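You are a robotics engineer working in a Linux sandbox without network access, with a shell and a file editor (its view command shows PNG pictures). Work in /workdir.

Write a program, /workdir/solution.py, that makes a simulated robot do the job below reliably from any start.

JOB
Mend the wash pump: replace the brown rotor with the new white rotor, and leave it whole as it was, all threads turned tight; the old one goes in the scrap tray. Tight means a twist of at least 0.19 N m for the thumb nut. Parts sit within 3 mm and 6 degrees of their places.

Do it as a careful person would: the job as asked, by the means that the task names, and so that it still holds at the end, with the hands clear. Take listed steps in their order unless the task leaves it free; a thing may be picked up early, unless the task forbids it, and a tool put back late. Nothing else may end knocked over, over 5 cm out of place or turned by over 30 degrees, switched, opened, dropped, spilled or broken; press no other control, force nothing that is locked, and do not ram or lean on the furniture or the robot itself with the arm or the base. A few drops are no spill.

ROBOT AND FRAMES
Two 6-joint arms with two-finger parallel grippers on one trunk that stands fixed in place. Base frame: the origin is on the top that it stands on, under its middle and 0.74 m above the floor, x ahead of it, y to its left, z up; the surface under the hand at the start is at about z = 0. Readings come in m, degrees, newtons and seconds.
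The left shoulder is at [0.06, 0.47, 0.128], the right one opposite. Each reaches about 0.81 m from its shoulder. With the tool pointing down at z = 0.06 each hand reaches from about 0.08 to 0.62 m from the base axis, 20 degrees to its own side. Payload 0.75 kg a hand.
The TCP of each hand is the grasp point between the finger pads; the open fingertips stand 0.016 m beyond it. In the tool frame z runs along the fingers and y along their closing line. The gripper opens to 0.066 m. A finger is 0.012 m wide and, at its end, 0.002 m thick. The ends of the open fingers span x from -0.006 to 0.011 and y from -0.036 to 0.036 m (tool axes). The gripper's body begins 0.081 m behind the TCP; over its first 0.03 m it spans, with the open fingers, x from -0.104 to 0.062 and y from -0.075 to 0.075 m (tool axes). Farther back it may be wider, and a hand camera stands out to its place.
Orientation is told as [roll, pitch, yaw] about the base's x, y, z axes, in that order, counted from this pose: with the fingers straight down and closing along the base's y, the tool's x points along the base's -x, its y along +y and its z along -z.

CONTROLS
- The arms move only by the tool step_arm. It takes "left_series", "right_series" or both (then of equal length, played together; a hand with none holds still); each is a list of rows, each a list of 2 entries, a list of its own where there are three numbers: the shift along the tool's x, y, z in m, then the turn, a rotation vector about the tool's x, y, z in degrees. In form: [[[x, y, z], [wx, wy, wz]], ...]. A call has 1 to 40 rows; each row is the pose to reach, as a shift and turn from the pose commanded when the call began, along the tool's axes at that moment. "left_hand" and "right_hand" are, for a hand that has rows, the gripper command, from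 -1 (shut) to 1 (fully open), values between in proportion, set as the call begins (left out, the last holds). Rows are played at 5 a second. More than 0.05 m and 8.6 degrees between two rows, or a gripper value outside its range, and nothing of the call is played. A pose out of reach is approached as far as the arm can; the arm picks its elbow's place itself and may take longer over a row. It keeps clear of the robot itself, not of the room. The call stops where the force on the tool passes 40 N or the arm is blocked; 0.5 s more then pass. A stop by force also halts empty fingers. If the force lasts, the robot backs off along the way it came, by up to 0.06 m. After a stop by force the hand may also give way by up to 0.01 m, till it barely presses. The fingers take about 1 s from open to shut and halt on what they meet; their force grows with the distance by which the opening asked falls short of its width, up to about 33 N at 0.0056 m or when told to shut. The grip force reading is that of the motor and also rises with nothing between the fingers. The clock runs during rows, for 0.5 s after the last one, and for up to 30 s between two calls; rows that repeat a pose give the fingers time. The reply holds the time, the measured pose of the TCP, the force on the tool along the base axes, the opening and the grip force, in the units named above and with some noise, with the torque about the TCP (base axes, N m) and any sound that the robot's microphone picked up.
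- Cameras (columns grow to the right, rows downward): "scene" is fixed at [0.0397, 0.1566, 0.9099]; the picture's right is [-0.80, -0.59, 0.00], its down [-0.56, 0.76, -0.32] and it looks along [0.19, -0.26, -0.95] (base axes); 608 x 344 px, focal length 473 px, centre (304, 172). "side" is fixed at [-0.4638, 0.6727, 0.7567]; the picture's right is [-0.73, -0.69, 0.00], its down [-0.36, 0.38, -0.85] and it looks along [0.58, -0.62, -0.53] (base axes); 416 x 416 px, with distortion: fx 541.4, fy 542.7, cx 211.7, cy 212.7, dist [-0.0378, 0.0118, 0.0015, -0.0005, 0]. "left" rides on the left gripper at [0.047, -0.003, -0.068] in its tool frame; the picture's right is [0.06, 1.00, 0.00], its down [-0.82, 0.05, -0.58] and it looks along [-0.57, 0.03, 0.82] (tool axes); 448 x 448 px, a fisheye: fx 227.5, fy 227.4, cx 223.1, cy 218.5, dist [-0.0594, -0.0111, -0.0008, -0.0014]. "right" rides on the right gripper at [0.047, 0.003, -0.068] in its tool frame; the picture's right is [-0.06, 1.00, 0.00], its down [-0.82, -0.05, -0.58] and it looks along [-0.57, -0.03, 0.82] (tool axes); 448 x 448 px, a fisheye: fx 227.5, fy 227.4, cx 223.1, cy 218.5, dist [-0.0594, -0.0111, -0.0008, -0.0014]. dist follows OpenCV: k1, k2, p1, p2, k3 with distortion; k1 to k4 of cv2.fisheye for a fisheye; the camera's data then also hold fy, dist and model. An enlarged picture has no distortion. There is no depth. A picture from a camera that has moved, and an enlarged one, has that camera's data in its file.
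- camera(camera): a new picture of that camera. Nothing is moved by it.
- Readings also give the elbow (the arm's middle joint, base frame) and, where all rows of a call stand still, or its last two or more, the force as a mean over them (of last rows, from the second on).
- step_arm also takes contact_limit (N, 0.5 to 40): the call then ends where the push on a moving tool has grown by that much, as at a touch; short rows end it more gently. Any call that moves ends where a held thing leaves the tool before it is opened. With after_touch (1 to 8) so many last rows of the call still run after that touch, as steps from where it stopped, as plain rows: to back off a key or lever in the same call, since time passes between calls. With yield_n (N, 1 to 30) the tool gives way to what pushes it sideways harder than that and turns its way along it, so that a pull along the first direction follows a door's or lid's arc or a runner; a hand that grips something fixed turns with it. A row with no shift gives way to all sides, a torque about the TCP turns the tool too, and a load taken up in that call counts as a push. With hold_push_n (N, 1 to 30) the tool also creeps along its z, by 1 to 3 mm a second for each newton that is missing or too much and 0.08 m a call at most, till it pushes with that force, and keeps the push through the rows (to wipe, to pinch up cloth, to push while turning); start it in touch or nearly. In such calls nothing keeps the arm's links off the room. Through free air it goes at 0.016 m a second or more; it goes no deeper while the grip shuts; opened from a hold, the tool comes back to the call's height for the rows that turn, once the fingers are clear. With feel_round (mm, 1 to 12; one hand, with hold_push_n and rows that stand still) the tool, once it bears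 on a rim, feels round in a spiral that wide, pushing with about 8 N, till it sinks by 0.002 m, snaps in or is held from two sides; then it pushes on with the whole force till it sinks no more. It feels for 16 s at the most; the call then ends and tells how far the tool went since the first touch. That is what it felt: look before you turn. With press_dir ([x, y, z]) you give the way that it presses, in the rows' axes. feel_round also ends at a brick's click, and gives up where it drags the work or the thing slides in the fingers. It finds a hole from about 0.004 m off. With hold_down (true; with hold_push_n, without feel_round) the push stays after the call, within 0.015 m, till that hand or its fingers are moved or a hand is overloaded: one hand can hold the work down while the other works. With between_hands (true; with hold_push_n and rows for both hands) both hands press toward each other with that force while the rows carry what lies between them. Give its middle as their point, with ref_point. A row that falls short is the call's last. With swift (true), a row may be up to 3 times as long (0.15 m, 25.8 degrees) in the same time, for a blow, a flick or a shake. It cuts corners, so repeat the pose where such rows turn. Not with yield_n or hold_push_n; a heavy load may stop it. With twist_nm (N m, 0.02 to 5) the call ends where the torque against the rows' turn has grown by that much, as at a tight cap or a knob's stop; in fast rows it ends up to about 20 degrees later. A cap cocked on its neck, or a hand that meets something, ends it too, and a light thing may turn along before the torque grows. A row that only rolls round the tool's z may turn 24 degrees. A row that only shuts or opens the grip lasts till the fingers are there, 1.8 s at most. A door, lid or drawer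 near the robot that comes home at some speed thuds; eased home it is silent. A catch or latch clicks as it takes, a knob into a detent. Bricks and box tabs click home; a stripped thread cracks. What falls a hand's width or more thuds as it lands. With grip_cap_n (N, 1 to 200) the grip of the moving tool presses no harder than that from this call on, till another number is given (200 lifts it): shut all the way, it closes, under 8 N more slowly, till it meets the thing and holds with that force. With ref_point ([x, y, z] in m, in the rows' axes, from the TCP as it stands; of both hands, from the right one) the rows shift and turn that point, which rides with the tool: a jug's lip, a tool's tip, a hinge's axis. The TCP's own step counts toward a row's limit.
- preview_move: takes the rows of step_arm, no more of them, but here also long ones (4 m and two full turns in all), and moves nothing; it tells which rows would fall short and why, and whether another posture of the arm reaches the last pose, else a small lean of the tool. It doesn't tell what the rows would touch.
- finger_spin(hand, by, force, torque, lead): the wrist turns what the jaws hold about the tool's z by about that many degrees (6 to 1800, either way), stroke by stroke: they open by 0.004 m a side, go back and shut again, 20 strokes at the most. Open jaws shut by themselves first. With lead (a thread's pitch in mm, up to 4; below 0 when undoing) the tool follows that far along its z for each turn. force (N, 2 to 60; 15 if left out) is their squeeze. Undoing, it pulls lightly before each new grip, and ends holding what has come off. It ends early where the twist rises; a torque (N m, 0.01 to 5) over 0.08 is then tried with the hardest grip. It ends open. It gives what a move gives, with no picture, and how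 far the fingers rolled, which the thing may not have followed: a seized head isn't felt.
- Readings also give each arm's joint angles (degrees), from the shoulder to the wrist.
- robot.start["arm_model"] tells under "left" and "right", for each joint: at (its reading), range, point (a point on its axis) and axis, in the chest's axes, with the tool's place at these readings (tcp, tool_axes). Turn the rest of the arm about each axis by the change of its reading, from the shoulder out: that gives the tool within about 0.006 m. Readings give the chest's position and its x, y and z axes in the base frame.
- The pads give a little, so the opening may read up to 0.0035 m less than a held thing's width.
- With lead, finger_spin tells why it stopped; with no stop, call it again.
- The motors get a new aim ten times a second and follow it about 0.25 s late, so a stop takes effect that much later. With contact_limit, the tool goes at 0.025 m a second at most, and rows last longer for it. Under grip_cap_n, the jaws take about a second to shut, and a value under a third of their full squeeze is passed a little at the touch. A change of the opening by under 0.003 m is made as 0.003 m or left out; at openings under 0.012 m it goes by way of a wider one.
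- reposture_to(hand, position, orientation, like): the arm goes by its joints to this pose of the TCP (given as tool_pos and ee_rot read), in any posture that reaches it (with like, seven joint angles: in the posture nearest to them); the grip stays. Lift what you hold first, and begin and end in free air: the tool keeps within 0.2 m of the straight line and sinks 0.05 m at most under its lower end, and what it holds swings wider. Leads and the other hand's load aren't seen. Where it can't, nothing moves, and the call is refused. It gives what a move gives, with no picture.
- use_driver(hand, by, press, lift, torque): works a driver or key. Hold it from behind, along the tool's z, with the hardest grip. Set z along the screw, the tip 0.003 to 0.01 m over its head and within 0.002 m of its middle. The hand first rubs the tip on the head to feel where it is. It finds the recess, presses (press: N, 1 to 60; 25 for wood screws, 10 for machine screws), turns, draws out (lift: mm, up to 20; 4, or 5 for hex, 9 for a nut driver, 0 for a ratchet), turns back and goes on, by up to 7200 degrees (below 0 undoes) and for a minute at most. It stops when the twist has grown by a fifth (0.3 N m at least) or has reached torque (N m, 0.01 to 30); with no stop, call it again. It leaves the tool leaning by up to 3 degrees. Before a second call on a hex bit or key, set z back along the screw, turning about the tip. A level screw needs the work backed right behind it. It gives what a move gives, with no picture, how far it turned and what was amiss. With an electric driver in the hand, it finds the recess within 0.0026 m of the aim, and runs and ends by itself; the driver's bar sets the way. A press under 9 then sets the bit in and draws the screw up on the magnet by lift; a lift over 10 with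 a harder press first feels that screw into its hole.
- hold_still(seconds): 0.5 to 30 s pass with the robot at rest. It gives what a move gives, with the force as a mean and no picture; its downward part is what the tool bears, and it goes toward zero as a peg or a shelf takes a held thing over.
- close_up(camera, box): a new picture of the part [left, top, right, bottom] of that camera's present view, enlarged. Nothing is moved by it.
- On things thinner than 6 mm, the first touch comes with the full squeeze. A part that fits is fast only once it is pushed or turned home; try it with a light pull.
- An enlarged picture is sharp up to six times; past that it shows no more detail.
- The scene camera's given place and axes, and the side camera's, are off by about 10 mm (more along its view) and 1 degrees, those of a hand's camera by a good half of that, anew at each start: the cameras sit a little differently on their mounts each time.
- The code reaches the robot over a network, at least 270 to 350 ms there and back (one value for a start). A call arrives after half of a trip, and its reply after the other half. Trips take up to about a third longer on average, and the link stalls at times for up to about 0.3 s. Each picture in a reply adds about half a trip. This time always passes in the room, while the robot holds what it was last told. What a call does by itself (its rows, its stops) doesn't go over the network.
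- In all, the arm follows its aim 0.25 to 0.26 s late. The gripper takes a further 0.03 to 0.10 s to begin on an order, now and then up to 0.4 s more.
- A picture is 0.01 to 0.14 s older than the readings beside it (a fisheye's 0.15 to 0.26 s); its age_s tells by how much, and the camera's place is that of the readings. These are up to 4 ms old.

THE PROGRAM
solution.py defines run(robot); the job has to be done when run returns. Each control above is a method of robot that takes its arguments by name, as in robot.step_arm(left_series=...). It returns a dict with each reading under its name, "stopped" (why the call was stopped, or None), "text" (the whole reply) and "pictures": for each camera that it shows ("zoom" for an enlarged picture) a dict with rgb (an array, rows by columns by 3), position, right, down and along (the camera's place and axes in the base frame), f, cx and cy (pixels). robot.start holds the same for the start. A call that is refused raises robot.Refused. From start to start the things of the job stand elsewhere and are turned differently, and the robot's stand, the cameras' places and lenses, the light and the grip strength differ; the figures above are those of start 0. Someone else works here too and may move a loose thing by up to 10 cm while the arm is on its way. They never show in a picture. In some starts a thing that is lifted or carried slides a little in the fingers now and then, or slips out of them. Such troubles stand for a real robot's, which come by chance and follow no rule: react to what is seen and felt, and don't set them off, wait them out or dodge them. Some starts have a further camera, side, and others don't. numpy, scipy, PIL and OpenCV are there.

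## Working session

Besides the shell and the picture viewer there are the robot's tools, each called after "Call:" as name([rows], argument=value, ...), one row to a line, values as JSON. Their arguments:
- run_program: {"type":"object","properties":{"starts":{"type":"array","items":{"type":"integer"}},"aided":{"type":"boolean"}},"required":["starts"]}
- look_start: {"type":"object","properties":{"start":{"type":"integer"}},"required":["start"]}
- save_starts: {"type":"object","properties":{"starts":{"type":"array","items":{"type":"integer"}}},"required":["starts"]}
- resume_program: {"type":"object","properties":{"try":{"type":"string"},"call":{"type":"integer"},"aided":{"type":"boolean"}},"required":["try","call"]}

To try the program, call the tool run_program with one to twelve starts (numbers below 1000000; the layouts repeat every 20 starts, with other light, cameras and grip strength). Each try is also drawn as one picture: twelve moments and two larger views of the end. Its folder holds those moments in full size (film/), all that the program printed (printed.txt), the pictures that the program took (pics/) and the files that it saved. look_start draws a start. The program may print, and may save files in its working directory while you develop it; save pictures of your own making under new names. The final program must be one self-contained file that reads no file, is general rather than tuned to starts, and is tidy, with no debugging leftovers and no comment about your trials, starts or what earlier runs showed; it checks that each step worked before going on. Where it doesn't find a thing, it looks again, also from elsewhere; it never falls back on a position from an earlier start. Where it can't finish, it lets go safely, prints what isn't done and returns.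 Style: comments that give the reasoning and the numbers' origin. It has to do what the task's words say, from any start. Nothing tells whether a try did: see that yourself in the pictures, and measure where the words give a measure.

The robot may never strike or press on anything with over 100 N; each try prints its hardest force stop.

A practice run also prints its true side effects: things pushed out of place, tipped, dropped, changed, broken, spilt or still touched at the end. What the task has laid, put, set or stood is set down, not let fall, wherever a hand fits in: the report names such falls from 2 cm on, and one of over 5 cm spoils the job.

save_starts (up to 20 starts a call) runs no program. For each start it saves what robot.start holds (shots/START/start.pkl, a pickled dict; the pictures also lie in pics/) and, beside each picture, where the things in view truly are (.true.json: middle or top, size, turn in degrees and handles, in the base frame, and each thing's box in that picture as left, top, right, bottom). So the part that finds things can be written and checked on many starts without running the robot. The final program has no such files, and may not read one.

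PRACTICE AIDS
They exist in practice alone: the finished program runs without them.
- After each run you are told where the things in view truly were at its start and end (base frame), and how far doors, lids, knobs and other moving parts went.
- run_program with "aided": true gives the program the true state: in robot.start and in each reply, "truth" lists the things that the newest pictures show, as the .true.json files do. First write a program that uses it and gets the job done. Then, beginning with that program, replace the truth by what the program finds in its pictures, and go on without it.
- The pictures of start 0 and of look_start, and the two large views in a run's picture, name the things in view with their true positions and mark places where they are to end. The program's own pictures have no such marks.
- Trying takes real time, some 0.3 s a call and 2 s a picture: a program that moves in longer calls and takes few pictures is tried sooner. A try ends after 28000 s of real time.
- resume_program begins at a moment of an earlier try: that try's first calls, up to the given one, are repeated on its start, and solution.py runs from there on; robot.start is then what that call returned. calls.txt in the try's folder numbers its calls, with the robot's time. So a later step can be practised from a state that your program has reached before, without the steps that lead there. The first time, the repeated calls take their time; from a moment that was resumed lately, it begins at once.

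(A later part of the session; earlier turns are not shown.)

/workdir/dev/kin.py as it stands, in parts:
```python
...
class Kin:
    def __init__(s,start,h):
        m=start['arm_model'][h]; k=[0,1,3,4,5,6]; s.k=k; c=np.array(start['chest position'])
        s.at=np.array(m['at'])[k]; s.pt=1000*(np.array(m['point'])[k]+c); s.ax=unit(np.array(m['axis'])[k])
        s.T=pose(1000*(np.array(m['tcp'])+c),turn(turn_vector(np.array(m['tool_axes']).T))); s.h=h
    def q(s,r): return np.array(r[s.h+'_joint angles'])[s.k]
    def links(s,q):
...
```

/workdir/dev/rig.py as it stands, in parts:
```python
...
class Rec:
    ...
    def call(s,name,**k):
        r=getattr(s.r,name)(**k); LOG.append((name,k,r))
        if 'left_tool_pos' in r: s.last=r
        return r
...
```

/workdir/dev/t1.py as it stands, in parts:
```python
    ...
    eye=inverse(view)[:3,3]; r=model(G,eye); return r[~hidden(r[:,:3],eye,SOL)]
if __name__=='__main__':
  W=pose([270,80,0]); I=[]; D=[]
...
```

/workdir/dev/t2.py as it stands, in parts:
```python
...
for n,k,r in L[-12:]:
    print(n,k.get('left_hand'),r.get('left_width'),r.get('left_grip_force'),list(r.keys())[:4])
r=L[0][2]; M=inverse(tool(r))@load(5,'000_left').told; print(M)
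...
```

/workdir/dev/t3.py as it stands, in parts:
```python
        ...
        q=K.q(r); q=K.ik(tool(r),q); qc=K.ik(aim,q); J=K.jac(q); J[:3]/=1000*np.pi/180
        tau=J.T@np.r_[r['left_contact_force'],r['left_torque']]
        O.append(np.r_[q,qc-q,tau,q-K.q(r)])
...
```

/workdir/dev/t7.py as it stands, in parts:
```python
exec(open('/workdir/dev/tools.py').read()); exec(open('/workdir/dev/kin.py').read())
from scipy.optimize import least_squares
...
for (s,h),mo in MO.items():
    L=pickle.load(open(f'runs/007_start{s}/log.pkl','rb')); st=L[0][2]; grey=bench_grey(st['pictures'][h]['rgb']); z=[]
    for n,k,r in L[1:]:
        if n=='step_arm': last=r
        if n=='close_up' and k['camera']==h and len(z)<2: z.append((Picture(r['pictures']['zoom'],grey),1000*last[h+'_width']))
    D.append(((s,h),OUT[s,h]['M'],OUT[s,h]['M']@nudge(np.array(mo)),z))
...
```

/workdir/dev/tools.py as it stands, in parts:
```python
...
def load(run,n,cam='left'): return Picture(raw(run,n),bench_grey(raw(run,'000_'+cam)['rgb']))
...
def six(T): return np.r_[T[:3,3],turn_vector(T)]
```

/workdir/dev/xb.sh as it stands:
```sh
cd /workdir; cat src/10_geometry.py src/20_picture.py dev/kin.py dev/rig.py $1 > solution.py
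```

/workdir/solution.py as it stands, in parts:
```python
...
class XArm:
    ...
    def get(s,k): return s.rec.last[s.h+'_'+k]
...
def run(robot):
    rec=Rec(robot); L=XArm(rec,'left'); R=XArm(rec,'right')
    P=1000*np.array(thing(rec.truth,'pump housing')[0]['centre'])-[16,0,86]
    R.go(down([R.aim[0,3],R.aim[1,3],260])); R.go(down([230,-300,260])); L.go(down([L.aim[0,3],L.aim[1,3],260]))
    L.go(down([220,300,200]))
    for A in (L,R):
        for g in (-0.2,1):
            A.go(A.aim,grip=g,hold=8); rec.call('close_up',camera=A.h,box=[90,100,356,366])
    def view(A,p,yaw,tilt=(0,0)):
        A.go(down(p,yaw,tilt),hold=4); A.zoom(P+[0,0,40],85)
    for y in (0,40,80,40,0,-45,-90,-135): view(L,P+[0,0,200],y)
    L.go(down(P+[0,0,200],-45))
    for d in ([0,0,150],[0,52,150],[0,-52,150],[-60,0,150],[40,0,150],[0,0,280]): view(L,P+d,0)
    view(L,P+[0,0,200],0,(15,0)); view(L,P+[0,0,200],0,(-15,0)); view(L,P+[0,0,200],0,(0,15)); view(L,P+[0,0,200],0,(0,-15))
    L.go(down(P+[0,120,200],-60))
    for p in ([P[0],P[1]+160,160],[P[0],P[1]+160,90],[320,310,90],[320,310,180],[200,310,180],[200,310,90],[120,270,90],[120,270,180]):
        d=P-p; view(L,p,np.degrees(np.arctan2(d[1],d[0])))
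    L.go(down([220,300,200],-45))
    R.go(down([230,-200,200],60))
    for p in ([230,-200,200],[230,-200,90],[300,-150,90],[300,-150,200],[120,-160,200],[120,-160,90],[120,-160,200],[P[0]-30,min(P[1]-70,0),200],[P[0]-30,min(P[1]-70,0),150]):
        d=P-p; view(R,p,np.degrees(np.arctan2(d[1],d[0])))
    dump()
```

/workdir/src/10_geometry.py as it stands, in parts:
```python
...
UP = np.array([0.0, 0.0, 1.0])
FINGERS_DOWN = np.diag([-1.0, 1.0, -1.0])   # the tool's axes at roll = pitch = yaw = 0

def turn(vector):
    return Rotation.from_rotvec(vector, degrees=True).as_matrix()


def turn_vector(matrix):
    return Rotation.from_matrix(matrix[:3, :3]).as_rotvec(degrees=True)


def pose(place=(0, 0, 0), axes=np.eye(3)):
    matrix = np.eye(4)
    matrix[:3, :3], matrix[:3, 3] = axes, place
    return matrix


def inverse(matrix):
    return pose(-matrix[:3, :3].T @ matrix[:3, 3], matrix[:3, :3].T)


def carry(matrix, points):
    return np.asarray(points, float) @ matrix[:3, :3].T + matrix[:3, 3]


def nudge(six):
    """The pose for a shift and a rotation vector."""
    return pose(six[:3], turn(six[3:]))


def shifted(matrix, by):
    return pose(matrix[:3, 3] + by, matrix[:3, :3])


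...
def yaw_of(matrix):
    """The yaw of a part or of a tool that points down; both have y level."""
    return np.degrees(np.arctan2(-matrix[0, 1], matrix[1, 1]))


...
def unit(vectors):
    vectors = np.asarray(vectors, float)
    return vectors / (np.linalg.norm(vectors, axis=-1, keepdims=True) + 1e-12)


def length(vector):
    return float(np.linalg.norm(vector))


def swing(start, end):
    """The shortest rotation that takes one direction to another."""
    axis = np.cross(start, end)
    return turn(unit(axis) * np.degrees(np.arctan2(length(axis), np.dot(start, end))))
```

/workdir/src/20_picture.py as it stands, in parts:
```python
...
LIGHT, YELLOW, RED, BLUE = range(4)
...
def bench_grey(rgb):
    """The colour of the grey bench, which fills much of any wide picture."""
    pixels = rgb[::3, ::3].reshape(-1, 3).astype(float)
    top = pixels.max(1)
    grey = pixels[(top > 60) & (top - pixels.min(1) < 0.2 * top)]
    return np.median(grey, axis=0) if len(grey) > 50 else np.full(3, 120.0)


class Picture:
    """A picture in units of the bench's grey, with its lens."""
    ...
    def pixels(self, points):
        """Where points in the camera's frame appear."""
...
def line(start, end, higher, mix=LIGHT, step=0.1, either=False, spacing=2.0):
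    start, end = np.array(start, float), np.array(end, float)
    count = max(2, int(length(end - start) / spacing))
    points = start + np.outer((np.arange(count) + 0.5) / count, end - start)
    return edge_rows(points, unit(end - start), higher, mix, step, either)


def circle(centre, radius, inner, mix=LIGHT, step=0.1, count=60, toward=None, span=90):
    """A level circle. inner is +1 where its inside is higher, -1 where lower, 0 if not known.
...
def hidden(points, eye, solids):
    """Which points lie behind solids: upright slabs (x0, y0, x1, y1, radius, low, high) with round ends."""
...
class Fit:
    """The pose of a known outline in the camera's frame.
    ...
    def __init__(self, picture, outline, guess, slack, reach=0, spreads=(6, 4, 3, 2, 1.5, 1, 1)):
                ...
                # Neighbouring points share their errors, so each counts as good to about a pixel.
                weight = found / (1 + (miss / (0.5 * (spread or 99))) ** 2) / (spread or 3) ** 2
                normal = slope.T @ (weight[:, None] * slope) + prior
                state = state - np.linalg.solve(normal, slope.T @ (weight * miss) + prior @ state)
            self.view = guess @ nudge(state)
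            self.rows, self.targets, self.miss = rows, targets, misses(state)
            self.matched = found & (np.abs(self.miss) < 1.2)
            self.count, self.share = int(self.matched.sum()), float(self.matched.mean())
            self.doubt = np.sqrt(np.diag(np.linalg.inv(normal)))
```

View /workdir/pics/m.png

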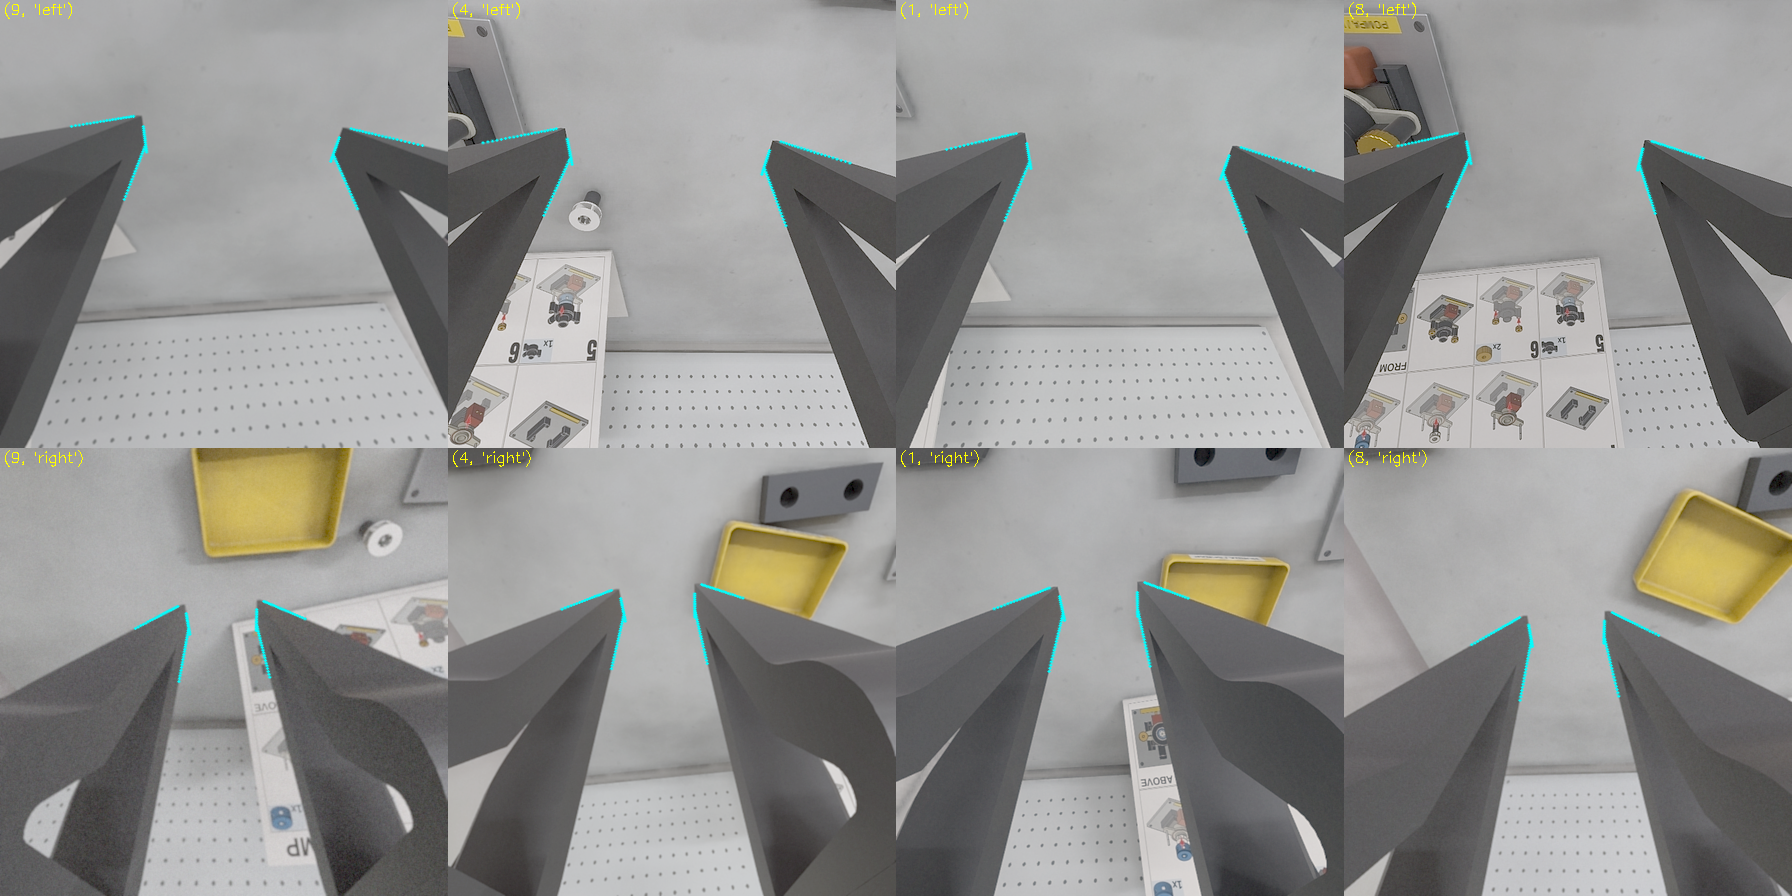

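```bash
cd /workdir; python3 - <<'E'
s=open('src/20_picture.py').read()
s=s.replace("            self.doubt = np.sqrt(np.diag(np.linalg.inv(normal)))\n","            self.covariance = np.linalg.inv(normal)\n            self.doubt = np.sqrt(np.diag(self.covariance))\n")
s+='''
def best_fit(picture, outline, guess, slack, reach, enough=0.7, depths=(0,)):
    """A fit that is tried again from nearer and farther guesses while too few edges match."""
    best = None
    for depth, search in [(0, 0)][:reach < 25] + [(depth, reach) for depth in depths]:
        start = shifted(guess, depth * unit(guess[:3, 3]))
        fit = Fit(picture, outline, start, slack, search, (8, 6, 4, 3, 2, 1.5, 1, 1) if search else (5, 4, 3, 2, 1.5, 1, 1))
        if best is None or fit.share > best.share:
            best = fit
        if best.share >= enough:
            break
    return best

'''
open('src/20_picture.py','w').write(s)
s=open('src/10_geometry.py').read()
s=s.replace('''def turn(vector):
    return Rotation.from_rotvec(vector, degrees=True).as_matrix()
''','''def turn(vector):
    return cv2.Rodrigues(np.radians(np.array(vector, float)))[0]
''')
s=s.replace('''def shifted(''','''def six_of(matrix):
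    return np.r_[matrix[:3, 3], turn_vector(matrix)]


def gap(target, actual):
    """The shift and the turn, in the outer frame's axes, that lead from one pose to another."""
    return np.r_[target[:3, 3] - actual[:3, 3], turn_vector(target[:3, :3] @ actual[:3, :3].T)]


def bridged(matrix, six):
    return pose(matrix[:3, 3] + six[:3], turn(six[3:]) @ matrix[:3, :3])


def pointing_down(place, yaw=0.0):
    return pose(place, turn([0, 0, yaw]) @ FINGERS_DOWN)


def shifted(''')
open('src/10_geometry.py','w').write(s)
E
cat > src/40_arm.py <<'E'

# ---------------------------------------------------------------------------
# The arms.
# ---------------------------------------------------------------------------

class Trouble(Exception):
    """A step has not worked."""


class Link:
    """The robot's calls, with the newest readings kept."""

    def __init__(self, robot):
        self.robot, self.readings = robot, robot.start

    def call(self, name, **arguments):
        reply = getattr(self.robot, name)(**arguments)
        if "left_tool_pos" in reply:
            self.readings = reply
        return reply


class Chain:
    """The arm as its motors report it. The third of the seven joints is a dummy."""

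    JOINTS = [0, 1, 3, 4, 5, 6]

    def __init__(self, start, side):
        model, chest = start["arm_model"][side], 1000 * np.array(start["chest position"])
        self.at = np.array(model["at"])[self.JOINTS]
        self.range = np.array(model["range"])[self.JOINTS]
        self.points = 1000 * np.array(model["point"])[self.JOINTS] + chest
        self.axes = unit(np.array(model["axis"])[self.JOINTS])
        self.home = pose(1000 * np.array(model["tcp"]) + chest, turn(turn_vector(np.array(model["tool_axes"]).T)))

    def solve(self, angles):
        """The tool's pose, and its shift and turn per degree of each joint."""
        link, points, axes = np.eye(4), [], []
        for point, axis, angle in zip(self.points, self.axes, angles - self.at):
            points.append(carry(link, point))
            axes.append(link[:3, :3] @ axis)
            spin = turn(axis * angle)
            link = link @ pose(point - spin @ point, spin)
        tool = link @ self.home
        return tool, np.vstack([np.radians(np.cross(axes, tool[:3, 3] - np.array(points))).T, np.array(axes).T])

    def angles_for(self, target, angles, tool_at=None):
        """Joint angles near the given ones that bring the tool to target, and the miss that is left."""
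        for _ in range(30):
            tool, slopes = self.solve(angles)
            miss = gap(target, tool_at(angles) if tool_at else tool)
            if length(miss) < 0.003:
                break
            step = np.linalg.solve(slopes.T @ slopes + 0.002 * np.eye(6), slopes.T @ miss)
            angles = np.clip(angles + step * min(1, 25 / np.abs(step).max()), *self.range.T)
        return angles, length(miss)


# How far each joint's command can change before friction lets it move (degrees).
DEAD_BAND = np.array([0.45, 0.8, -0.85, 0.25, 0.35, 0.4])
# A shake that dies away from twice the dead band leaves each joint in its middle.
WIGGLE = np.linspace(2.0, 0.55, 22) * (-1) ** np.arange(22)

# What is not known of an arm at first, one standard deviation: six joint offsets,
# the sag at shoulder and elbow, where it stands, how its camera sits about the
# fingertips, and a last trim that holds only near the newest picture.
DOUBTS = np.array([1.2, 0.6, 0.6, 3, 2, 2.5, 0.4, 0.3, 15, 15, 1.5,
                   0.3, 0.3, 0.4, 0.4, 0.4, 0.15, 0.5, 0.5, 0.5, 0.12, 0.12, 0.12])
TRIM = slice(17, 23)


class Arm:
    """One arm. Its poses are true ones, in the frame that the pump's plate fixes.

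    The motors' readings are off by millimetres and degrees, but smoothly so. A
    Kalman filter learns the errors from each picture of the plate, and between
    pictures the corrected readings are good to a few tenths of a millimetre.
    """

    def __init__(self, link, side):
        self.link, self.side = link, side
        self.chain = Chain(link.robot.start, side)
        first = link.robot.start["pictures"][side]
        self.grey = bench_grey(first["rgb"])
        self.lens = Picture(first, self.grey)
        self.told_mount = inverse(self.reported()) @ self.lens.told
        self.finger_mount = self.told_mount
        self.errors, self.covariance = np.zeros(len(DOUBTS)), np.diag(DOUBTS ** 2)
        self.aim = self.reported()   # the commanded pose, from which rows are counted
        self.droop = np.zeros(6)     # what to add to the joints' command so that they arrive

    # --- readings ---

    def reading(self, name):
        return self.link.readings[f"{self.side}_{name}"]

    def reported(self):
        axes = Rotation.from_euler("xyz", self.reading("ee_rot"), degrees=True).as_matrix()
        return pose(1000 * np.array(self.reading("tool_pos")), axes @ FINGERS_DOWN)

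    def angles(self, reported=None):
        rounded = np.array(self.reading("joint angles"))[Chain.JOINTS]
        return self.chain.angles_for(self.reported() if reported is None else reported, rounded)[0]

    @property
    def width(self):
        return 1000 * self.reading("width")

    @property
    def tool(self):
        return self.tool_at(self.angles())

    @property
    def shoulder(self):
        return self.chain.points[1] + self.errors[8:11]

    # --- the true arm ---

    def tool_at(self, angles, errors=None):
        errors = self.errors if errors is None else errors
        levers = self.chain.solve(angles)[1][2, 1:3] / 6   # about 1 at the usual reach
        tool = self.chain.solve(angles + errors[:6] + np.r_[0, errors[6:8] * levers, 0, 0, 0])[0]
        return bridged(shifted(tool, errors[8:11]), errors[TRIM])

    def mount(self, errors=None):
        """The camera's pose in the tool's frame."""
        errors = self.errors if errors is None else errors
        return pose((0, 0, TIP)) @ nudge(errors[11:17]) @ pose((0, 0, -TIP)) @ self.finger_mount

    def angles_for(self, target):
        """Joint angles for a true pose, or None if it is out of reach."""
        out = target[:3, 3] - self.shoulder
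        home = self.chain.home[:3, 3] - self.chain.points[1]
        swung = np.degrees(np.arctan2(out[1], out[0]) - np.arctan2(home[1], home[0]))
        seed = self.chain.at.copy()
        seed[0] += swung / self.chain.axes[0, 2]
        seed[5] += (self.wound(target) - yaw_of(self.chain.home) - swung) / np.sign(self.chain.axes[5, 2])
        angles, miss = self.chain.angles_for(target, seed, self.tool_at)
        return angles if miss < 0.1 else None

    def wound(self, tool):
        """A tool's yaw, counted so that it never jumps within the wrist's range."""
        level = swing(tool[:3, 2], -UP) @ tool[:3, :3]
        middle = -50 if self.side == "left" else 50
        return (yaw_of(level) - middle + 180) % 360 - 180 + middle

    def learn(self, picture, plate, fit):
        """Update the errors from a fit of the plate, whose pose is known."""
        self.errors[TRIM] = 0
        self.covariance[TRIM, :] = self.covariance[:, TRIM] = 0
        self.covariance[TRIM, TRIM] = np.diag(DOUBTS[TRIM] ** 2)

        def miss(errors):
            camera = self.tool_at(picture.angles, errors) @ self.mount(errors)
            return six_of(inverse(fit.view) @ inverse(camera) @ plate)

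        noise = 2 * fit.covariance + np.diag([0.05, 0.05, 0.1, 0.03, 0.03, 0.03]) ** 2
        errors = self.errors
        for _ in range(3):
            now = miss(errors)
            slopes = np.stack([(miss(errors + 0.01 * e) - now) / 0.01 for e in np.eye(len(errors))], 1)
            gain = self.covariance @ slopes.T @ np.linalg.inv(slopes @ self.covariance @ slopes.T + noise)
            errors = self.errors - gain @ (now + slopes @ (self.errors - errors))
        self.errors, self.covariance = errors, self.covariance - gain @ slopes @ self.covariance

    # --- the hand's camera ---

    def picture(self, points=None):
        """The whole fisheye view, or an enlargement that just holds the points."""
        if points is None:
            data = self.link.call("camera", camera=self.side)["pictures"][self.side]
        else:
            box = self.box_for(carry(inverse(self.tool @ self.mount()), points))
            data = self.link.call("close_up", camera=self.side, box=box)["pictures"]["zoom"]
        picture = Picture(data, self.grey)
        picture.angles = self.angles(picture.told @ inverse(self.told_mount))
        return picture

    def camera(self, picture):
        """Where the camera truly was for a picture."""
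        return self.tool_at(picture.angles) @ self.mount()

    def box_for(self, points):
        """The fisheye box whose undistorted enlargement spans points in the camera's frame."""
        flat = np.clip(points[:, :2] / np.maximum(points[:, 2:], 1), -1.45, 1.45)
        middle, half = (flat.max(0) + flat.min(0)) / 2, max(np.ptp(flat, axis=0).max() / 2, 0.16)
        wanted = np.clip([middle - half, middle + half], -1.45, 1.45)
        box = self.lens.pixels(np.c_[wanted, [1, 1]])
        for _ in range(15):
            rim = np.stack(np.meshgrid(*np.linspace(*box, 5).T), -1).reshape(-1, 2)
            rays = self.lens.rays(rim)
            flat = rays[:, :2] / rays[:, 2:]
            spanned = np.array([flat.min(0), flat.max(0)])
            box += 0.5 * self.lens.focal * (np.arctan(wanted) - np.arctan(spanned))
        box[1] = np.maximum(box[1], box[0] + 20)
        return [int(v) for v in np.clip(np.rint(box), 0, self.lens.size).ravel()]

    # --- moves ---

    def play(self, commands, **options):
        """Send commanded poses, 5 a second. Tells why the call was stopped, if it was."""
        rows = [six_of(inverse(self.aim) @ command) for command in commands]
        series = [[(row[:3] / 1000).tolist(), row[3:].tolist()] for row in rows]
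        reply = self.link.call("step_arm", **{f"{self.side}_series": series}, **options)
        self.aim = self.reported() if reply["stopped"] else commands[-1]
        return reply["stopped"]

    def command_for(self, target, extra=0.0):
        angles = self.angles_for(target)
        if angles is None:
            raise Trouble(f"a place is out of the {self.side} arm's reach")
        return self.chain.solve(angles + self.droop + extra)[0]

    def move(self, *targets, speed=130.0, spin=40.0, rest=0):
        """Go through true poses in straight lines, to within the friction's few millimetres."""
        commands, last = [], self.aim
        for target in targets:
            end = self.command_for(target)
            leans = [turn_vector(swing(-UP, tool[:3, 2])) for tool in (last, end)]
            yaws = np.array([self.wound(last), self.wound(end)])
            seconds = max(length(end[:3, 3] - last[:3, 3]) / speed,
                          np.hypot(yaws[1] - yaws[0], 1.2 * length(leans[1] - leans[0])) / spin)
            count = int(np.ceil(5 * seconds + 0.01))
            for share in np.arange(1, count + 1) / count:
                level = pointing_down(last[:3, 3] + share * (end[:3, 3] - last[:3, 3]), yaws @ [1 - share, share])
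                commands.append(bridged(level, np.r_[0, 0, 0, (1 - share) * leans[0] + share * leans[1]]))
            last = end
        commands += [last] * rest
        for first in range(0, len(commands), 20):   # 20 rows turn by less than half a turn
            stopped = self.play(commands[first:first + 20])
            if stopped:
                raise Trouble(f"the {self.side} arm was stopped: {stopped}")

    def shake_to(self, target, strength=1.0):
        """Go to a near pose with a dying shake, which undoes the joints' friction."""
        angles = self.angles_for(target)
        if angles is None:
            raise Trouble(f"a place is out of the {self.side} arm's reach")
        start = self.chain.angles_for(self.aim, self.angles())[0]
        end = angles + self.droop
        shares = np.minimum(1, np.arange(1, len(WIGGLE) + 2) / 8)
        commands = [self.chain.solve(start + share * (end - start) + strength * shake * DEAD_BAND)[0]
                    for share, shake in zip(shares, np.r_[WIGGLE, 0])]
        stopped = self.play(commands)
        if stopped:
            raise Trouble(f"the {self.side} arm was stopped: {stopped}")
        return angles - self.angles()

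    def settle(self, target, within=0.5, height=1.0, point=(0, 0, TIP), tries=7):
        """Bring a point of the tool to its place in free air; tells the sideways miss."""
        if length(gap(target, self.tool)) > 15:
            self.move(target)
        for attempt in range(tries):
            self.droop += (0.7 if attempt == 0 else 0.45) * self.shake_to(target)
            miss = carry(target, point) - carry(self.tool, point)
            if length(miss[:2]) < within * (1 + 0.1 * attempt) and abs(miss[2]) < height * (1 + 0.1 * attempt):
                break
        return length(miss[:2])

    def fingers(self, width, force=200, rows=7):
        """Set the opening; a width of 0 shuts the fingers on what they meet, with that force."""
        self.play([self.aim] * rows, **{f"{self.side}_hand": float(np.clip(width / 33 - 1, -1, 1))}, grip_cap_n=force)
        return self.width

E
cat > src/30_parts.py <<'E'

# ---------------------------------------------------------------------------
# The fingers and the pump's parts, as measured from enlarged pictures.
# ---------------------------------------------------------------------------

TIP = 15.0   # how far the fingertips stand beyond the TCP


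def finger_outline(width):
    """The end of each finger and the two edges that run back from it, in the tool's frame."""
    rows = []
    for side in (-1, 1):
        y = side * width / 2
        rows += [line((-1, y, TIP), (7.3, y, TIP), (0, -side, 0), spacing=0.6),
                 line((-2.2, y + 0.1 * side, TIP - 1), (-9.7, y + 2.13 * side, TIP - 22), (0, -side, 0), spacing=1),
                 line((8.33, y + 2.38 * side, TIP - 1), (12.55, y + 11.35 * side, TIP - 22), (1, 0, 0), spacing=1)]
    return np.vstack(rows)


def behind_fingers(points, width):
    """Which points, in the tool's frame with the eye's place first, the fingers hide."""
    eye, points = points[0], points[1:]
    covered = np.zeros(len(points), bool)
    for z in np.arange(TIP + 0.5, -45, -2.0):
        back = TIP - z
        x, y, _ = (eye + (points - eye) * ((z - eye[2]) / np.maximum(points[:, 2:] - eye[2], 1e-3))).T
        covered |= ((points[:, 2] > z) & (x > -3 - 0.36 * back) & (x < 9.3 + 0.2 * back)
                    & (np.abs(y) > width / 2 - 0.8 + 0.1 * back) & (np.abs(y) < width / 2 + 3.2 + 0.45 * back))
    return covered


# The pump's frame: the origin on the bench under the rotor, x toward the outlet.
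STUDS = (np.array([0.0, 52.0]), np.array([0.0, -52.0]))
PLATE_CORNERS = np.array([[x, y, 8.0] for x in (-75, 75) for y in (-75, 75)])
MOTOR_SOLIDS = [(0, 0, 0, 0, 31, 44, 58), (0, -52, 0, 52, 11, 52, 58), (-44, -10, -44, 10, 15, 12, 42),
                (-25, -10, -25, 10, 15, 12, 42), (-66, -7, -66, 7, 4, 28, 32),
                (0, 52, 0, 52, 4, 58, 102), (0, -52, 0, -52, 4, 58, 102)]


def plate_outline(eye):
    """The yellow label, the four screws and the black cradle."""
    rows = [line((-73.2, -50, 8), (-73.2, 50, 8), (1, 0, 0), YELLOW, 0.25),
            line((-61.1, -50, 8), (-61.1, 50, 8), (-1, 0, 0), YELLOW, 0.25)]
    for side in (-1, 1):
        rows.append(line((-72, 50 * side, 8), (-63, 50 * side, 8), (0, -side, 0), YELLOW, 0.25, spacing=1))
        z = 8 if side * eye[1] > 44.6 else 26   # the foot of a wall that faces the eye, else its top
        rows.append(line((-36, 44.6 * side, z), (36, 44.6 * side, z), (0, side, 0), LIGHT, 0.15))
        for end in (-1, 1):
            rows.append(circle(np.array([66 * end, 66 * side, 8.5]), 4.05, -1, LIGHT, 0.08, 24))
            z = 8 if end * eye[0] > 36.6 else 26
            rows.append(line((36.6 * end, 32 * side, z), (36.6 * end, 44 * side, z), (end, 0, 0), LIGHT, 0.15, spacing=1))
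    return np.vstack(rows)

E
cat > dev/t8.py <<'E'
exec(open('/workdir/dev/tools.py').read())
class FR:
    def __init__(s,st): s.start=st
HS=[(0,0,0,0,31,52,90),(0,0,0,0,15,90,114),(0,-52,0,52,8,58,90),(0,52,0,52,13,93,103.5),(0,-52,0,-52,13,93,103.5),(10,-8,52,-8,11,62,82)]
def replay(run,P,fing):
  L=pickle.load(open(run+'/log.pkl','rb')); lk=Link(FR(L[0][2])); A=Arm(lk,'left'); W=pose(P); out={}
  pics=[]
  for n,k,r in L[1:]:
    if 'left_tool_pos' in r: lk.readings=r
    if n in('close_up','camera') and k['camera']=='left':
        p=Picture(list(r['pictures'].values())[0],A.grey); p.angles=A.angles(p.told@inverse(A.told_mount)); p.width=A.width; pics.append(p)
  p=pics[fing]; f=best_fit(p,lambda v:finger_outline(p.width),inverse(A.told_mount)@pose((0,0,0)),[8,8,8,.5,.5,.5],60,0.85,(0,-8,8,-16,16)); A.finger_mount=inverse(f.view); print('fingers',f.share,f.doubt,six(inverse(A.told_mount)@A.finger_mount))
  return A,W,pics
def plate(A,W,p):
    def outl(v):
        eye=inverse(v)[:3,3]; r=plate_outline(eye); r=r[~hidden(r[:,:3],eye,MOTOR_SOLIDS+HS)]
        return r[~behind_fingers(carry(A.mount()@v,np.vstack([eye,r[:,:3]])),p.width)]
    g=inverse(A.camera(p))@W; f=best_fit(p,outl,g,[15,15,15,4,4,4],60,0.75,(0,-10,10))
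    if f.share>0.6 and f.count>60: A.learn(p,W,f)
    return f,g
if __name__=='__main__':
  for s,P in ((9,[170,-20,0]),(1,[220,30,0])):
    A,W,pics=replay(f'runs/007_start{s}',P,1)
    for p in pics[2:]:
        f,g=plate(A,W,p); t=A.tool_at(p.angles); e=gap(W@inverse(f.view)@inverse(A.mount()),W@inverse(g)@inverse(A.mount()))
        print(t[:3,3].round(),round(yaw_of(t)),f.count,round(f.share,2),'pred err',e,'doubt',f.doubt[3:5])
    print(A.errors)
E
python3 dev/t8.py
```

```text
fingers 1.0 [0.05 0.13 0.15 0.31 0.29 0.15] [-6.71  5.06  9.07 -0.33  0.53  0.19]
[175. -16. 201.] -4 268 1.0 pred err [ 4.14 -0.03  0.42  1.85 -3.23 -3.75] doubt [0.17 0.19]
[175. -18. 201.] 36 214 0.98 pred err [ 0.06 -0.03 -0.08  0.01  0.17  0.03] doubt [0.18 0.15]
[175. -20. 202.] 76 239 0.98 pred err [ 0.36  0.04  0.09  0.06  0.11 -0.  ] doubt [0.15 0.16]
[175. -19. 200.] 37 212 0.99 pred err [-0.05  0.24 -0.18 -0.04 -0.03 -0.  ] doubt [0.17 0.15]
[175. -18. 201.] -3 266 1.0 pred err [-0.49 -0.21  0.13  0.04 -0.1   0.  ] doubt [0.17 0.19]
[175. -18. 201.] -48 242 1.0 pred err [-0.36  0.09  0.04 -0.03 -0.17  0.01] doubt [0.17 0.15]
[175. -19. 202.] -93 231 0.99 pred err [-0.29  0.37  0.08 -0.11 -0.08 -0.03] doubt [0.16 0.17]
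[175. -19. 201.] -138 236 0.98 pred err [ 0.16  0.5   0.05 -0.07  0.03 -0.02] doubt [0.16 0.16]
[175. -21. 144.] -5 228 0.99 pred err [-0.46 -0.78 -0.08  0.04 -0.05 -0.04] doubt [0.19 0.2 ]
[174.  30. 145.] -5 205 0.99 pred err [ 0.31 -0.78 -0.26  0.2  -0.   -0.1 ] doubt [0.34 0.51]
[174. -71. 152.] -4 190 0.94 pred err [-0.31  0.94  0.57 -0.28  0.27  0.19] doubt [0.36 0.32]
[115. -20. 143.] -5 137 0.98 pred err [-0.55 -0.43  0.13 -0.04 -0.39 -0.17] doubt [0.37 0.42]
[214. -18. 153.] -4 253 1.0 pred err [-0.42 -0.4  -0.1   0.17 -0.16  0.01] doubt [0.32 0.3 ]
[176. -15. 269.] -2 288 0.99 pred err [-0.24  1.93 -1.31  0.06  0.23  0.27] doubt [0.19 0.15]
[177. -21. 201.] -2 234 0.96 pred err [-0.03  0.47  0.29 -0.16  0.03  0.05] doubt [0.22 0.17]
[175. -19. 188.] -6 244 0.99 pred err [ 0.65  0.39 -0.67 -0.05  0.04 -0.21] doubt [0.2  0.16]
[174. -15. 194.] -4 271 1.0 pred err [-0.17 -0.65  0.44  0.04 -0.04  0.08] doubt [0.15 0.13]
[177. -21. 193.] -4 276 1.0 pred err [ 1.2   0.87 -0.24 -0.28  0.28 -0.12] doubt [0.49 0.5 ]
[179. 140. 149.] -95 192 0.93 pred err [-0.4   1.17 -0.42 -0.16 -0.02 -0.15] doubt [0.11 0.11]
[180. 136.  86.] -96 185 0.93 pred err [ 0.07  0.18 -0.2  -0.11  0.08 -0.13] doubt [0.13 0.12]
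[324. 310.  74.] -121 174 0.8 pred err [ 0.09 -0.67 -1.06  0.08 -0.11 -0.04] doubt [0.11 0.09]
[322. 315. 158.] -120 162 0.86 pred err [-0.14 -0.16 -1.26 -0.01  0.06  0.01] doubt [0.12 0.09]
[211. 316. 164.] -100 196 0.9 pred err [ 0.83  0.48 -0.32 -0.2   0.09 -0.08] doubt [0.11 0.09]
[210. 310.  77.] -102 209 0.91 pred err [ 0.46 -0.28 -0.4  -0.13  0.07 -0.1 ] doubt [0.11 0.08]
[132. 269.  77.] -87 247 0.98 pred err [ 0.22  0.41  0.45 -0.09  0.03 -0.09] doubt [0.11 0.1 ]
[131. 276. 164.] -85 249 0.94 pred err [ 0.97  0.47 -0.19  0.07  0.13 -0.02] doubt [0.09 0.09]
[ 1.    0.13 -0.25 -3.6   1.14 -3.31  0.02  0.35  0.38 -2.4  -2.02  0.08 -0.25  0.19 -0.28 -0.04  0.01  0.17  0.31  0.03  0.01  0.03 -0.03]
fingers 1.0 [0.05 0.13 0.13 0.31 0.28 0.18] [-3.34 -1.17 11.68 -0.34  0.35 -0.15]
[222.  31. 196.] 2 267 0.99 pred err [ 3.18 -0.49 -3.78  1.8  -3.45  1.61] doubt [0.16 0.17]
[223.  30. 196.] 41 222 1.0 pred err [ 0.56  0.01 -0.06  0.03  0.18  0.03] doubt [0.16 0.14]
[224.  29. 196.] 81 229 1.0 pred err [ 0.   -0.42  0.04  0.09  0.07  0.02] doubt [0.14 0.15]
[224.  30. 196.] 42 220 1.0 pred err [-0.07  0.45  0.12 -0.07  0.01 -0.02] doubt [0.16 0.14]
[223.  30. 197.] 2 266 0.99 pred err [-0.5  -0.29 -0.25  0.02 -0.1   0.  ] doubt [0.16 0.17]
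[223.  29. 196.] -43 240 1.0 pred err [ 0.23  0.15 -0.    0.06  0.06 -0.03] doubt [0.17 0.14]
[224.  29. 196.] -88 241 1.0 pred err [ 0.05  0.12  0.1  -0.04 -0.01 -0.01] doubt [0.15 0.15]
[223.  30. 197.] -133 232 0.98 pred err [ 0.17 -0.05 -0.15  0.01  0.11  0.01] doubt [0.15 0.15]
[223.  28. 150.] 1 239 1.0 pred err [-0.22 -0.02 -0.07  0.04 -0.14  0.08] doubt [0.17 0.17]
[224.  82. 140.] 1 182 0.99 pred err [ 0.44 -0.42  0.1   0.14 -0.15  0.03] doubt [0.33 0.5 ]
[225. -21. 146.] 2 181 0.93 pred err [ 0.41  0.53  0.09 -0.19  0.26 -0.01] doubt [0.5  0.65]
[166.  28. 138.] 1 176 0.99 pred err [-0.31  0.48 -0.68  0.16 -0.36  0.09] doubt [0.32 0.34]
[264.  31. 147.] 1 242 1.0 pred err [ 0.09 -1.02  0.94  0.05  0.06 -0.03] doubt [0.3  0.28]
[223.  32. 277.] 2 297 0.98 pred err [-1.4   0.12 -0.07  0.08 -0.08 -0.19] doubt [0.18 0.2 ]
[225.  31. 202.] 3 256 1.0 pred err [-0.06  0.25 -0.11  0.02 -0.17  0.08] doubt [0.18 0.2 ]
[222.  29. 189.] 1 263 0.98 pred err [-0.8  -0.46  0.15 -0.01 -0.22  0.06] doubt [0.18 0.19]
[221.  31. 195.] 1 264 0.99 pred err [-0.26 -0.06  0.36 -0.06  0.   -0.04] doubt [0.15 0.13]
[226.  28. 193.] 1 275 1.0 pred err [ 0.23  0.33 -0.99  0.1  -0.03  0.02] doubt [0.48 0.49]
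[226. 190. 155.] -89 195 0.94 pred err [-0.18  0.12  0.67 -0.12 -0.25  0.09] doubt [0.11 0.11]
[226. 189.  93.] -90 182 0.92 pred err [ 0.25  0.1  -0.02  0.06 -0.06  0.16] doubt [0.14 0.12]
[319. 310.  86.] -110 192 0.9 pred err [-0.38 -0.38  1.25 -0.16 -0.29  0.1 ] doubt [0.11 0.09]
[318. 313. 172.] -109 195 0.92 pred err [-1.22 -0.12  0.43  0.02 -0.05 -0.04] doubt [0.11 0.09]
[206. 314. 177.] -85 201 0.89 pred err [-0.41 -0.58  0.48  0.41 -0.   -0.03] doubt [0.08 0.09]
[206. 312.  92.] -86 200 0.88 pred err [-0.28  0.76  0.31  0.01 -0.16  0.21] doubt [0.11 0.1 ]
[128. 273.  87.] -68 228 0.94 pred err [-0.76 -0.01  0.04  0.4  -0.1   0.11] doubt [0.1  0.11]
[128. 274. 176.] -66 208 0.97 pred err [-1.25 -0.86  0.49  0.07  0.01 -0.04] doubt [0.11 0.12]
[ 1.1   0.17  0.17 -3.41  0.13  2.56 -0.07 -0.1   1.37 -2.09 -0.64  0.12 -0.22  0.14 -0.23 -0.21 -0.01 -0.48 -0.02 -0.2   0.14  0.03 -0.08]
```

```bash
cd /workdir; cat > dev/rig2.py <<'E'

import pickle,time
np.set_printoptions(precision=2,suppress=True,linewidth=200)
LOG=[]
def dump(): pickle.dump(LOG,open('log.pkl','wb'))
_call=Link.call
def _logged(self,name,**k):
    if not LOG: LOG.append(('start',{},self.robot.start))
    r=_call(self,name,**k); LOG.append((name,k,r)); self.n=len(LOG)-1
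    if r.get('truth') is not None: self.truth=r['truth']
    return r
Link.call=_logged
def things(link,name):
    t=getattr(link,'truth',None) or link.robot.start['truth']
    return [x for x in (t['things'] if isinstance(t,dict) else t) if x['name']==name]
def tr(link,*names):
    for n in names: print('   truth',n,[((1000*np.array(x['centre'])).round().tolist(),x['yaw'],x['tilt']) for x in things(link,n)])
def brief(r): print('   >>',' | '.join(l for l in r['text'].split('\n') if not l.startswith(('left_','right_','chest','clock','right joints','left joints'))))
def show(A,tag=''):
    t=A.tool; print(f'#{A.link.n}',tag,'t',A.link.readings['clock'],'tip',carry(t,(0,0,TIP)),'yaw',round(A.wound(t),1),'lean',t[:2,2]*57.3,'aim-rep',gap(A.aim,A.reported())[:3],'F',A.reading('contact_force'),'Tz',A.reading('torque')[2],'w',round(A.width,1),A.reading('grip_force'))
HS=[(0,0,0,0,31,52,90),(0,0,0,0,15,90,114),(0,-52,0,52,8,58,90),(0,52,0,52,13,93,103.5),(0,-52,0,-52,13,93,103.5),(10,-8,52,-8,11,62,82)]
def xplate(A,W,solids=HS):
    p=A.picture(carry(W,PLATE_CORNERS))
    def outl(v):
        eye=inverse(v)[:3,3]; r=plate_outline(eye); r=r[~hidden(r[:,:3],eye,MOTOR_SOLIDS+solids)]
        return r[~behind_fingers(carry(A.mount()@v,np.vstack([eye,r[:,:3]])),A.width)]
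    g=inverse(A.camera(p))@W; f=best_fit(p,outl,g,[15,15,15,4,4,4],60,0.75,(0,-10,10))
    if f.share>0.6 and f.count>60: A.learn(p,W,f)
    else: print('plate fit poor',f.share,f.count)
    return p
def xfingers(A):
    p=A.picture(carry(A.tool,[[x,y,TIP-5] for x in(-15,20) for y in(-50,50)]))
    f=best_fit(p,lambda v:finger_outline(A.width),inverse(A.told_mount),[8,8,8,.5,.5,.5],60,0.85,(0,-8,8,-16,16)); A.finger_mount=inverse(f.view)
def xsetup(robot):
    link=Link(robot); L=Arm(link,'left'); R=Arm(link,'right')
    W=pose(1000*np.array(things(link,'pump housing')[0]['centre'])-[16,0,86])
    R.move(shifted(R.tool,(0,0,260-R.tool[2,3])),pointing_down((230,-330,260)))
    L.move(shifted(L.tool,(0,0,260-L.tool[2,3])),pointing_down((220,300,200)),rest=2); xfingers(L)
    for d,y in (((0,170,150),-90),((0,0,200),-90),((0,0,200),0)):
        L.move(pointing_down(W[:3,3]+d,y),rest=3); xplate(L,W)
    return link,L,R,W
def scene_zoom(link,c,rad,cam='scene'):
    p=Picture(link.robot.start['pictures'][cam],np.ones(3)); X=carry(inverse(p.told),c); u=p.pixels(X); h=p.focal[0]*rad/X[2]
    link.call('close_up',camera=cam,box=[int(u[0]-h),int(u[1]-h),int(u[0]+h),int(u[1]+h)])
def save_state(link,L,R,W,name): pickle.dump((link.n,W,[{k:v for k,v in A.__dict__.items() if k!='link'} for A in (L,R)]),open(name,'wb'))
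def run(robot):
    try: main(robot)
    finally: dump()
E
cat > dev/xb.sh <<'E'
cd /workdir; cat src/10_geometry.py src/20_picture.py src/30_parts.py src/40_arm.py dev/rig2.py $1 > solution.py
E
cat > dev/e5.py <<'E'
def main(robot):
    link,L,R,W=xsetup(robot)
    for stud in STUDS[:1]:
        c=carry(W,np.r_[stud,0])
        L.fingers(36)
        L.settle(pointing_down(c+[0,0,125+TIP])); xplate(L,W); show(L,'above')
        print(L.settle(pointing_down(c+[0,0,112+TIP]))); show(L,'near')
        print(L.settle(pointing_down(c+[0,0,95.5+TIP]))); show(L,'round')
        L.fingers(0,15); show(L,'grip'); L.picture(c+np.array([[x,y,100] for x in(-25,25) for y in (-25,25)])); tr(link,'thumb nut')
        for i in range(8):
            r=link.call('finger_spin',hand='left',by=-360,force=15,lead=-1.5); brief(r); show(L,'spun')
            L.picture(c+np.array([[x,y,100] for x in(-25,25) for y in (-25,25)])); tr(link,'thumb nut','pump motor')
            if L.width<26: break
E
sh dev/xb.sh dev/e5.py
```

```text
(no output)
```

Call:
run_program(starts=[1], aided=true)

```text
start 1: the program ran to its end; ended at 673 s after 41 calls; force stops 0; side effects: none; picture: runs/008_start1/film.png
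truly, at the start (base frame, m): pump motor middle [0.206, 0.03, 0.055], turned -90.0 degrees; white rotor middle [0.155, -0.1, 0.023], turned -164.0 degrees; diffuser ring middle [0.22, 0.03, 0.071], turned -90.0 degrees; pump housing middle [0.236, 0.03, 0.086], turned -90.0 degrees; thumb nut middle [0.22, 0.082, 0.097], turned -90.0 degrees; thumb nut middle [0.22, -0.022, 0.097], turned -90.0 degrees; brown rotor middle [0.22, 0.03, 0.055], turned -90.0 degrees; scrap top [0.335, -0.171, 0.004], turned -96.0 degrees; scrap tray middle [0.335, -0.171, 0.015], turned -96.0 degrees; leaflet middle [0.594, -0.086, 0.133], turned -83.0 degrees
truly, at the end (base frame, m): pump motor middle [0.205, 0.029, 0.055], turned -90.0 degrees; white rotor middle [0.155, -0.1, 0.023], turned -164.0 degrees; diffuser ring middle [0.22, 0.029, 0.071], turned -90.0 degrees; pump housing middle [0.235, 0.03, 0.086], turned -90.0 degrees; thumb nut middle [0.22, 0.081, 0.1], turned -173.0 degrees; thumb nut middle [0.22, -0.023, 0.097], turned -90.0 degrees; brown rotor middle [0.22, 0.029, 0.055], turned -90.0 degrees; scrap top [0.335, -0.171, 0.004], turned -96.0 degrees; scrap tray middle [0.335, -0.171, 0.015], turned -96.0 degrees; leaflet middle [0.594, -0.086, 0.133], turned -83.0 degrees
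.59] yaw 89.6 lean [ 0.45 -0.09] aim-rep [0.33 1.58 0.7 ] F [-1.7, 2.3, -1.6] Tz 0.0 w 65.6 0.1
   truth thumb nut [([220.0, 82.0, 98.0], -161.0, 0), ([221.0, -22.0, 97.0], -90.0, 0)]
   truth pump motor [([206.0, 30.0, 55.0], -90.0, 0)]
   >> fingers rolled: -124.0 | strokes: 3
#28 spun t 235.3 tip [219.83  81.46  95.99] yaw 110.2 lean [-0.19 -0.15] aim-rep [ 0.33 -0.72  2.2 ] F [0.2, 0.5, -0.5] Tz 0.0 w 65.9 0.2
   truth thumb nut [([221.0, 81.0, 98.0], -39.0, 0), ([221.0, -23.0, 97.0], -90.0, 0)]
   truth pump motor [([206.0, 29.0, 55.0], -90.0, 0)]
   >> fingers rolled: -341.0 | strokes: 4
#30 spun t 312.7 tip [220.3   78.97  82.32] yaw 110.9 lean [-1.44  0.68] aim-rep [-0.67  2.18 15.7 ] F [-0.2, 1.9, -0.5] Tz 0.04 w 65.9 0.2
   truth thumb nut [([221.0, 82.0, 99.0], -59.0, 0), ([221.0, -22.0, 97.0], -90.0, 0)]
   truth pump motor [([206.0, 30.0, 55.0], -90.0, 0)]
   >> fingers rolled: -161.0 | strokes: 3
#32 spun t 385.0 tip [218.82  80.16  84.31] yaw 111.3 lean [-2.17  0.63] aim-rep [ 0.63  1.08 13.6 ] F [-0.8, 1.2, 0.8] Tz -0.01 w 65.9 0.1
   truth thumb nut [([219.0, 82.0, 100.0], 104.0, 0), ([221.0, -22.0, 97.0], -89.0, 0)]
   truth pump motor [([205.0, 30.0, 55.0], -89.0, 0)]
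   >> fingers rolled: -33.0 | strokes: 3
#34 spun t 461.3 tip [218.82  77.87  77.66] yaw 111.9 lean [-3.13  0.89] aim-rep [ 0.23  3.58 20.1 ] F [0.9, -1.4, 2.1] Tz -0.11 w 65.9 0.1
   truth thumb nut [([220.0, 81.0, 100.0], 135.0, 0), ([220.0, -23.0, 97.0], -90.0, 0)]
   truth pump motor [([206.0, 30.0, 55.0], -90.0, 0)]
   >> fingers rolled: -64.0 | strokes: 3
#36 spun t 528.3 tip [218.62  77.05  66.36] yaw 112.4 lean [-3.86  1.  ] aim-rep [ 0.03  4.58 31.3 ] F [-0.3, -1.2, 1.8] Tz -0.03 w 65.9 0.1
   truth thumb nut [([221.0, 82.0, 100.0], -162.0, 0), ([219.0, -22.0, 97.0], -91.0, 0)]
   truth pump motor [([206.0, 30.0, 55.0], -91.0, 0)]
   >> fingers rolled: -1.0 | strokes: 2
#38 spun t 598.8 tip [221.43  79.43  57.76] yaw 112.6 lean [-3.36  0.95] aim-rep [-2.77  2.18 40.  ] F [0.4, 1.0, 1.0] Tz -0.09 w 65.6 0.0
   truth thumb nut [([221.0, 82.0, 100.0], -174.0, 0), ([220.0, -22.0, 97.0], -91.0, 0)]
   truth pump motor [([206.0, 30.0, 55.0], -91.0, 0)]
   >> fingers rolled: -26.0 | strokes: 2
#40 spun t 672.4 tip [215.95  81.61  40.06] yaw 87.7 lean [-4.3   2.87] aim-rep [ 2.43  0.68 57.8 ] F [1.0, -0.5, -0.4] Tz -0.02 w 65.9 0.0
   truth thumb nut [([220.0, 81.0, 100.0], -173.0, 0), ([220.0, -23.0, 97.0], -90.0, 0)]
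   truth pump motor [([205.0, 29.0, 55.0], -90.0, 0)]
```

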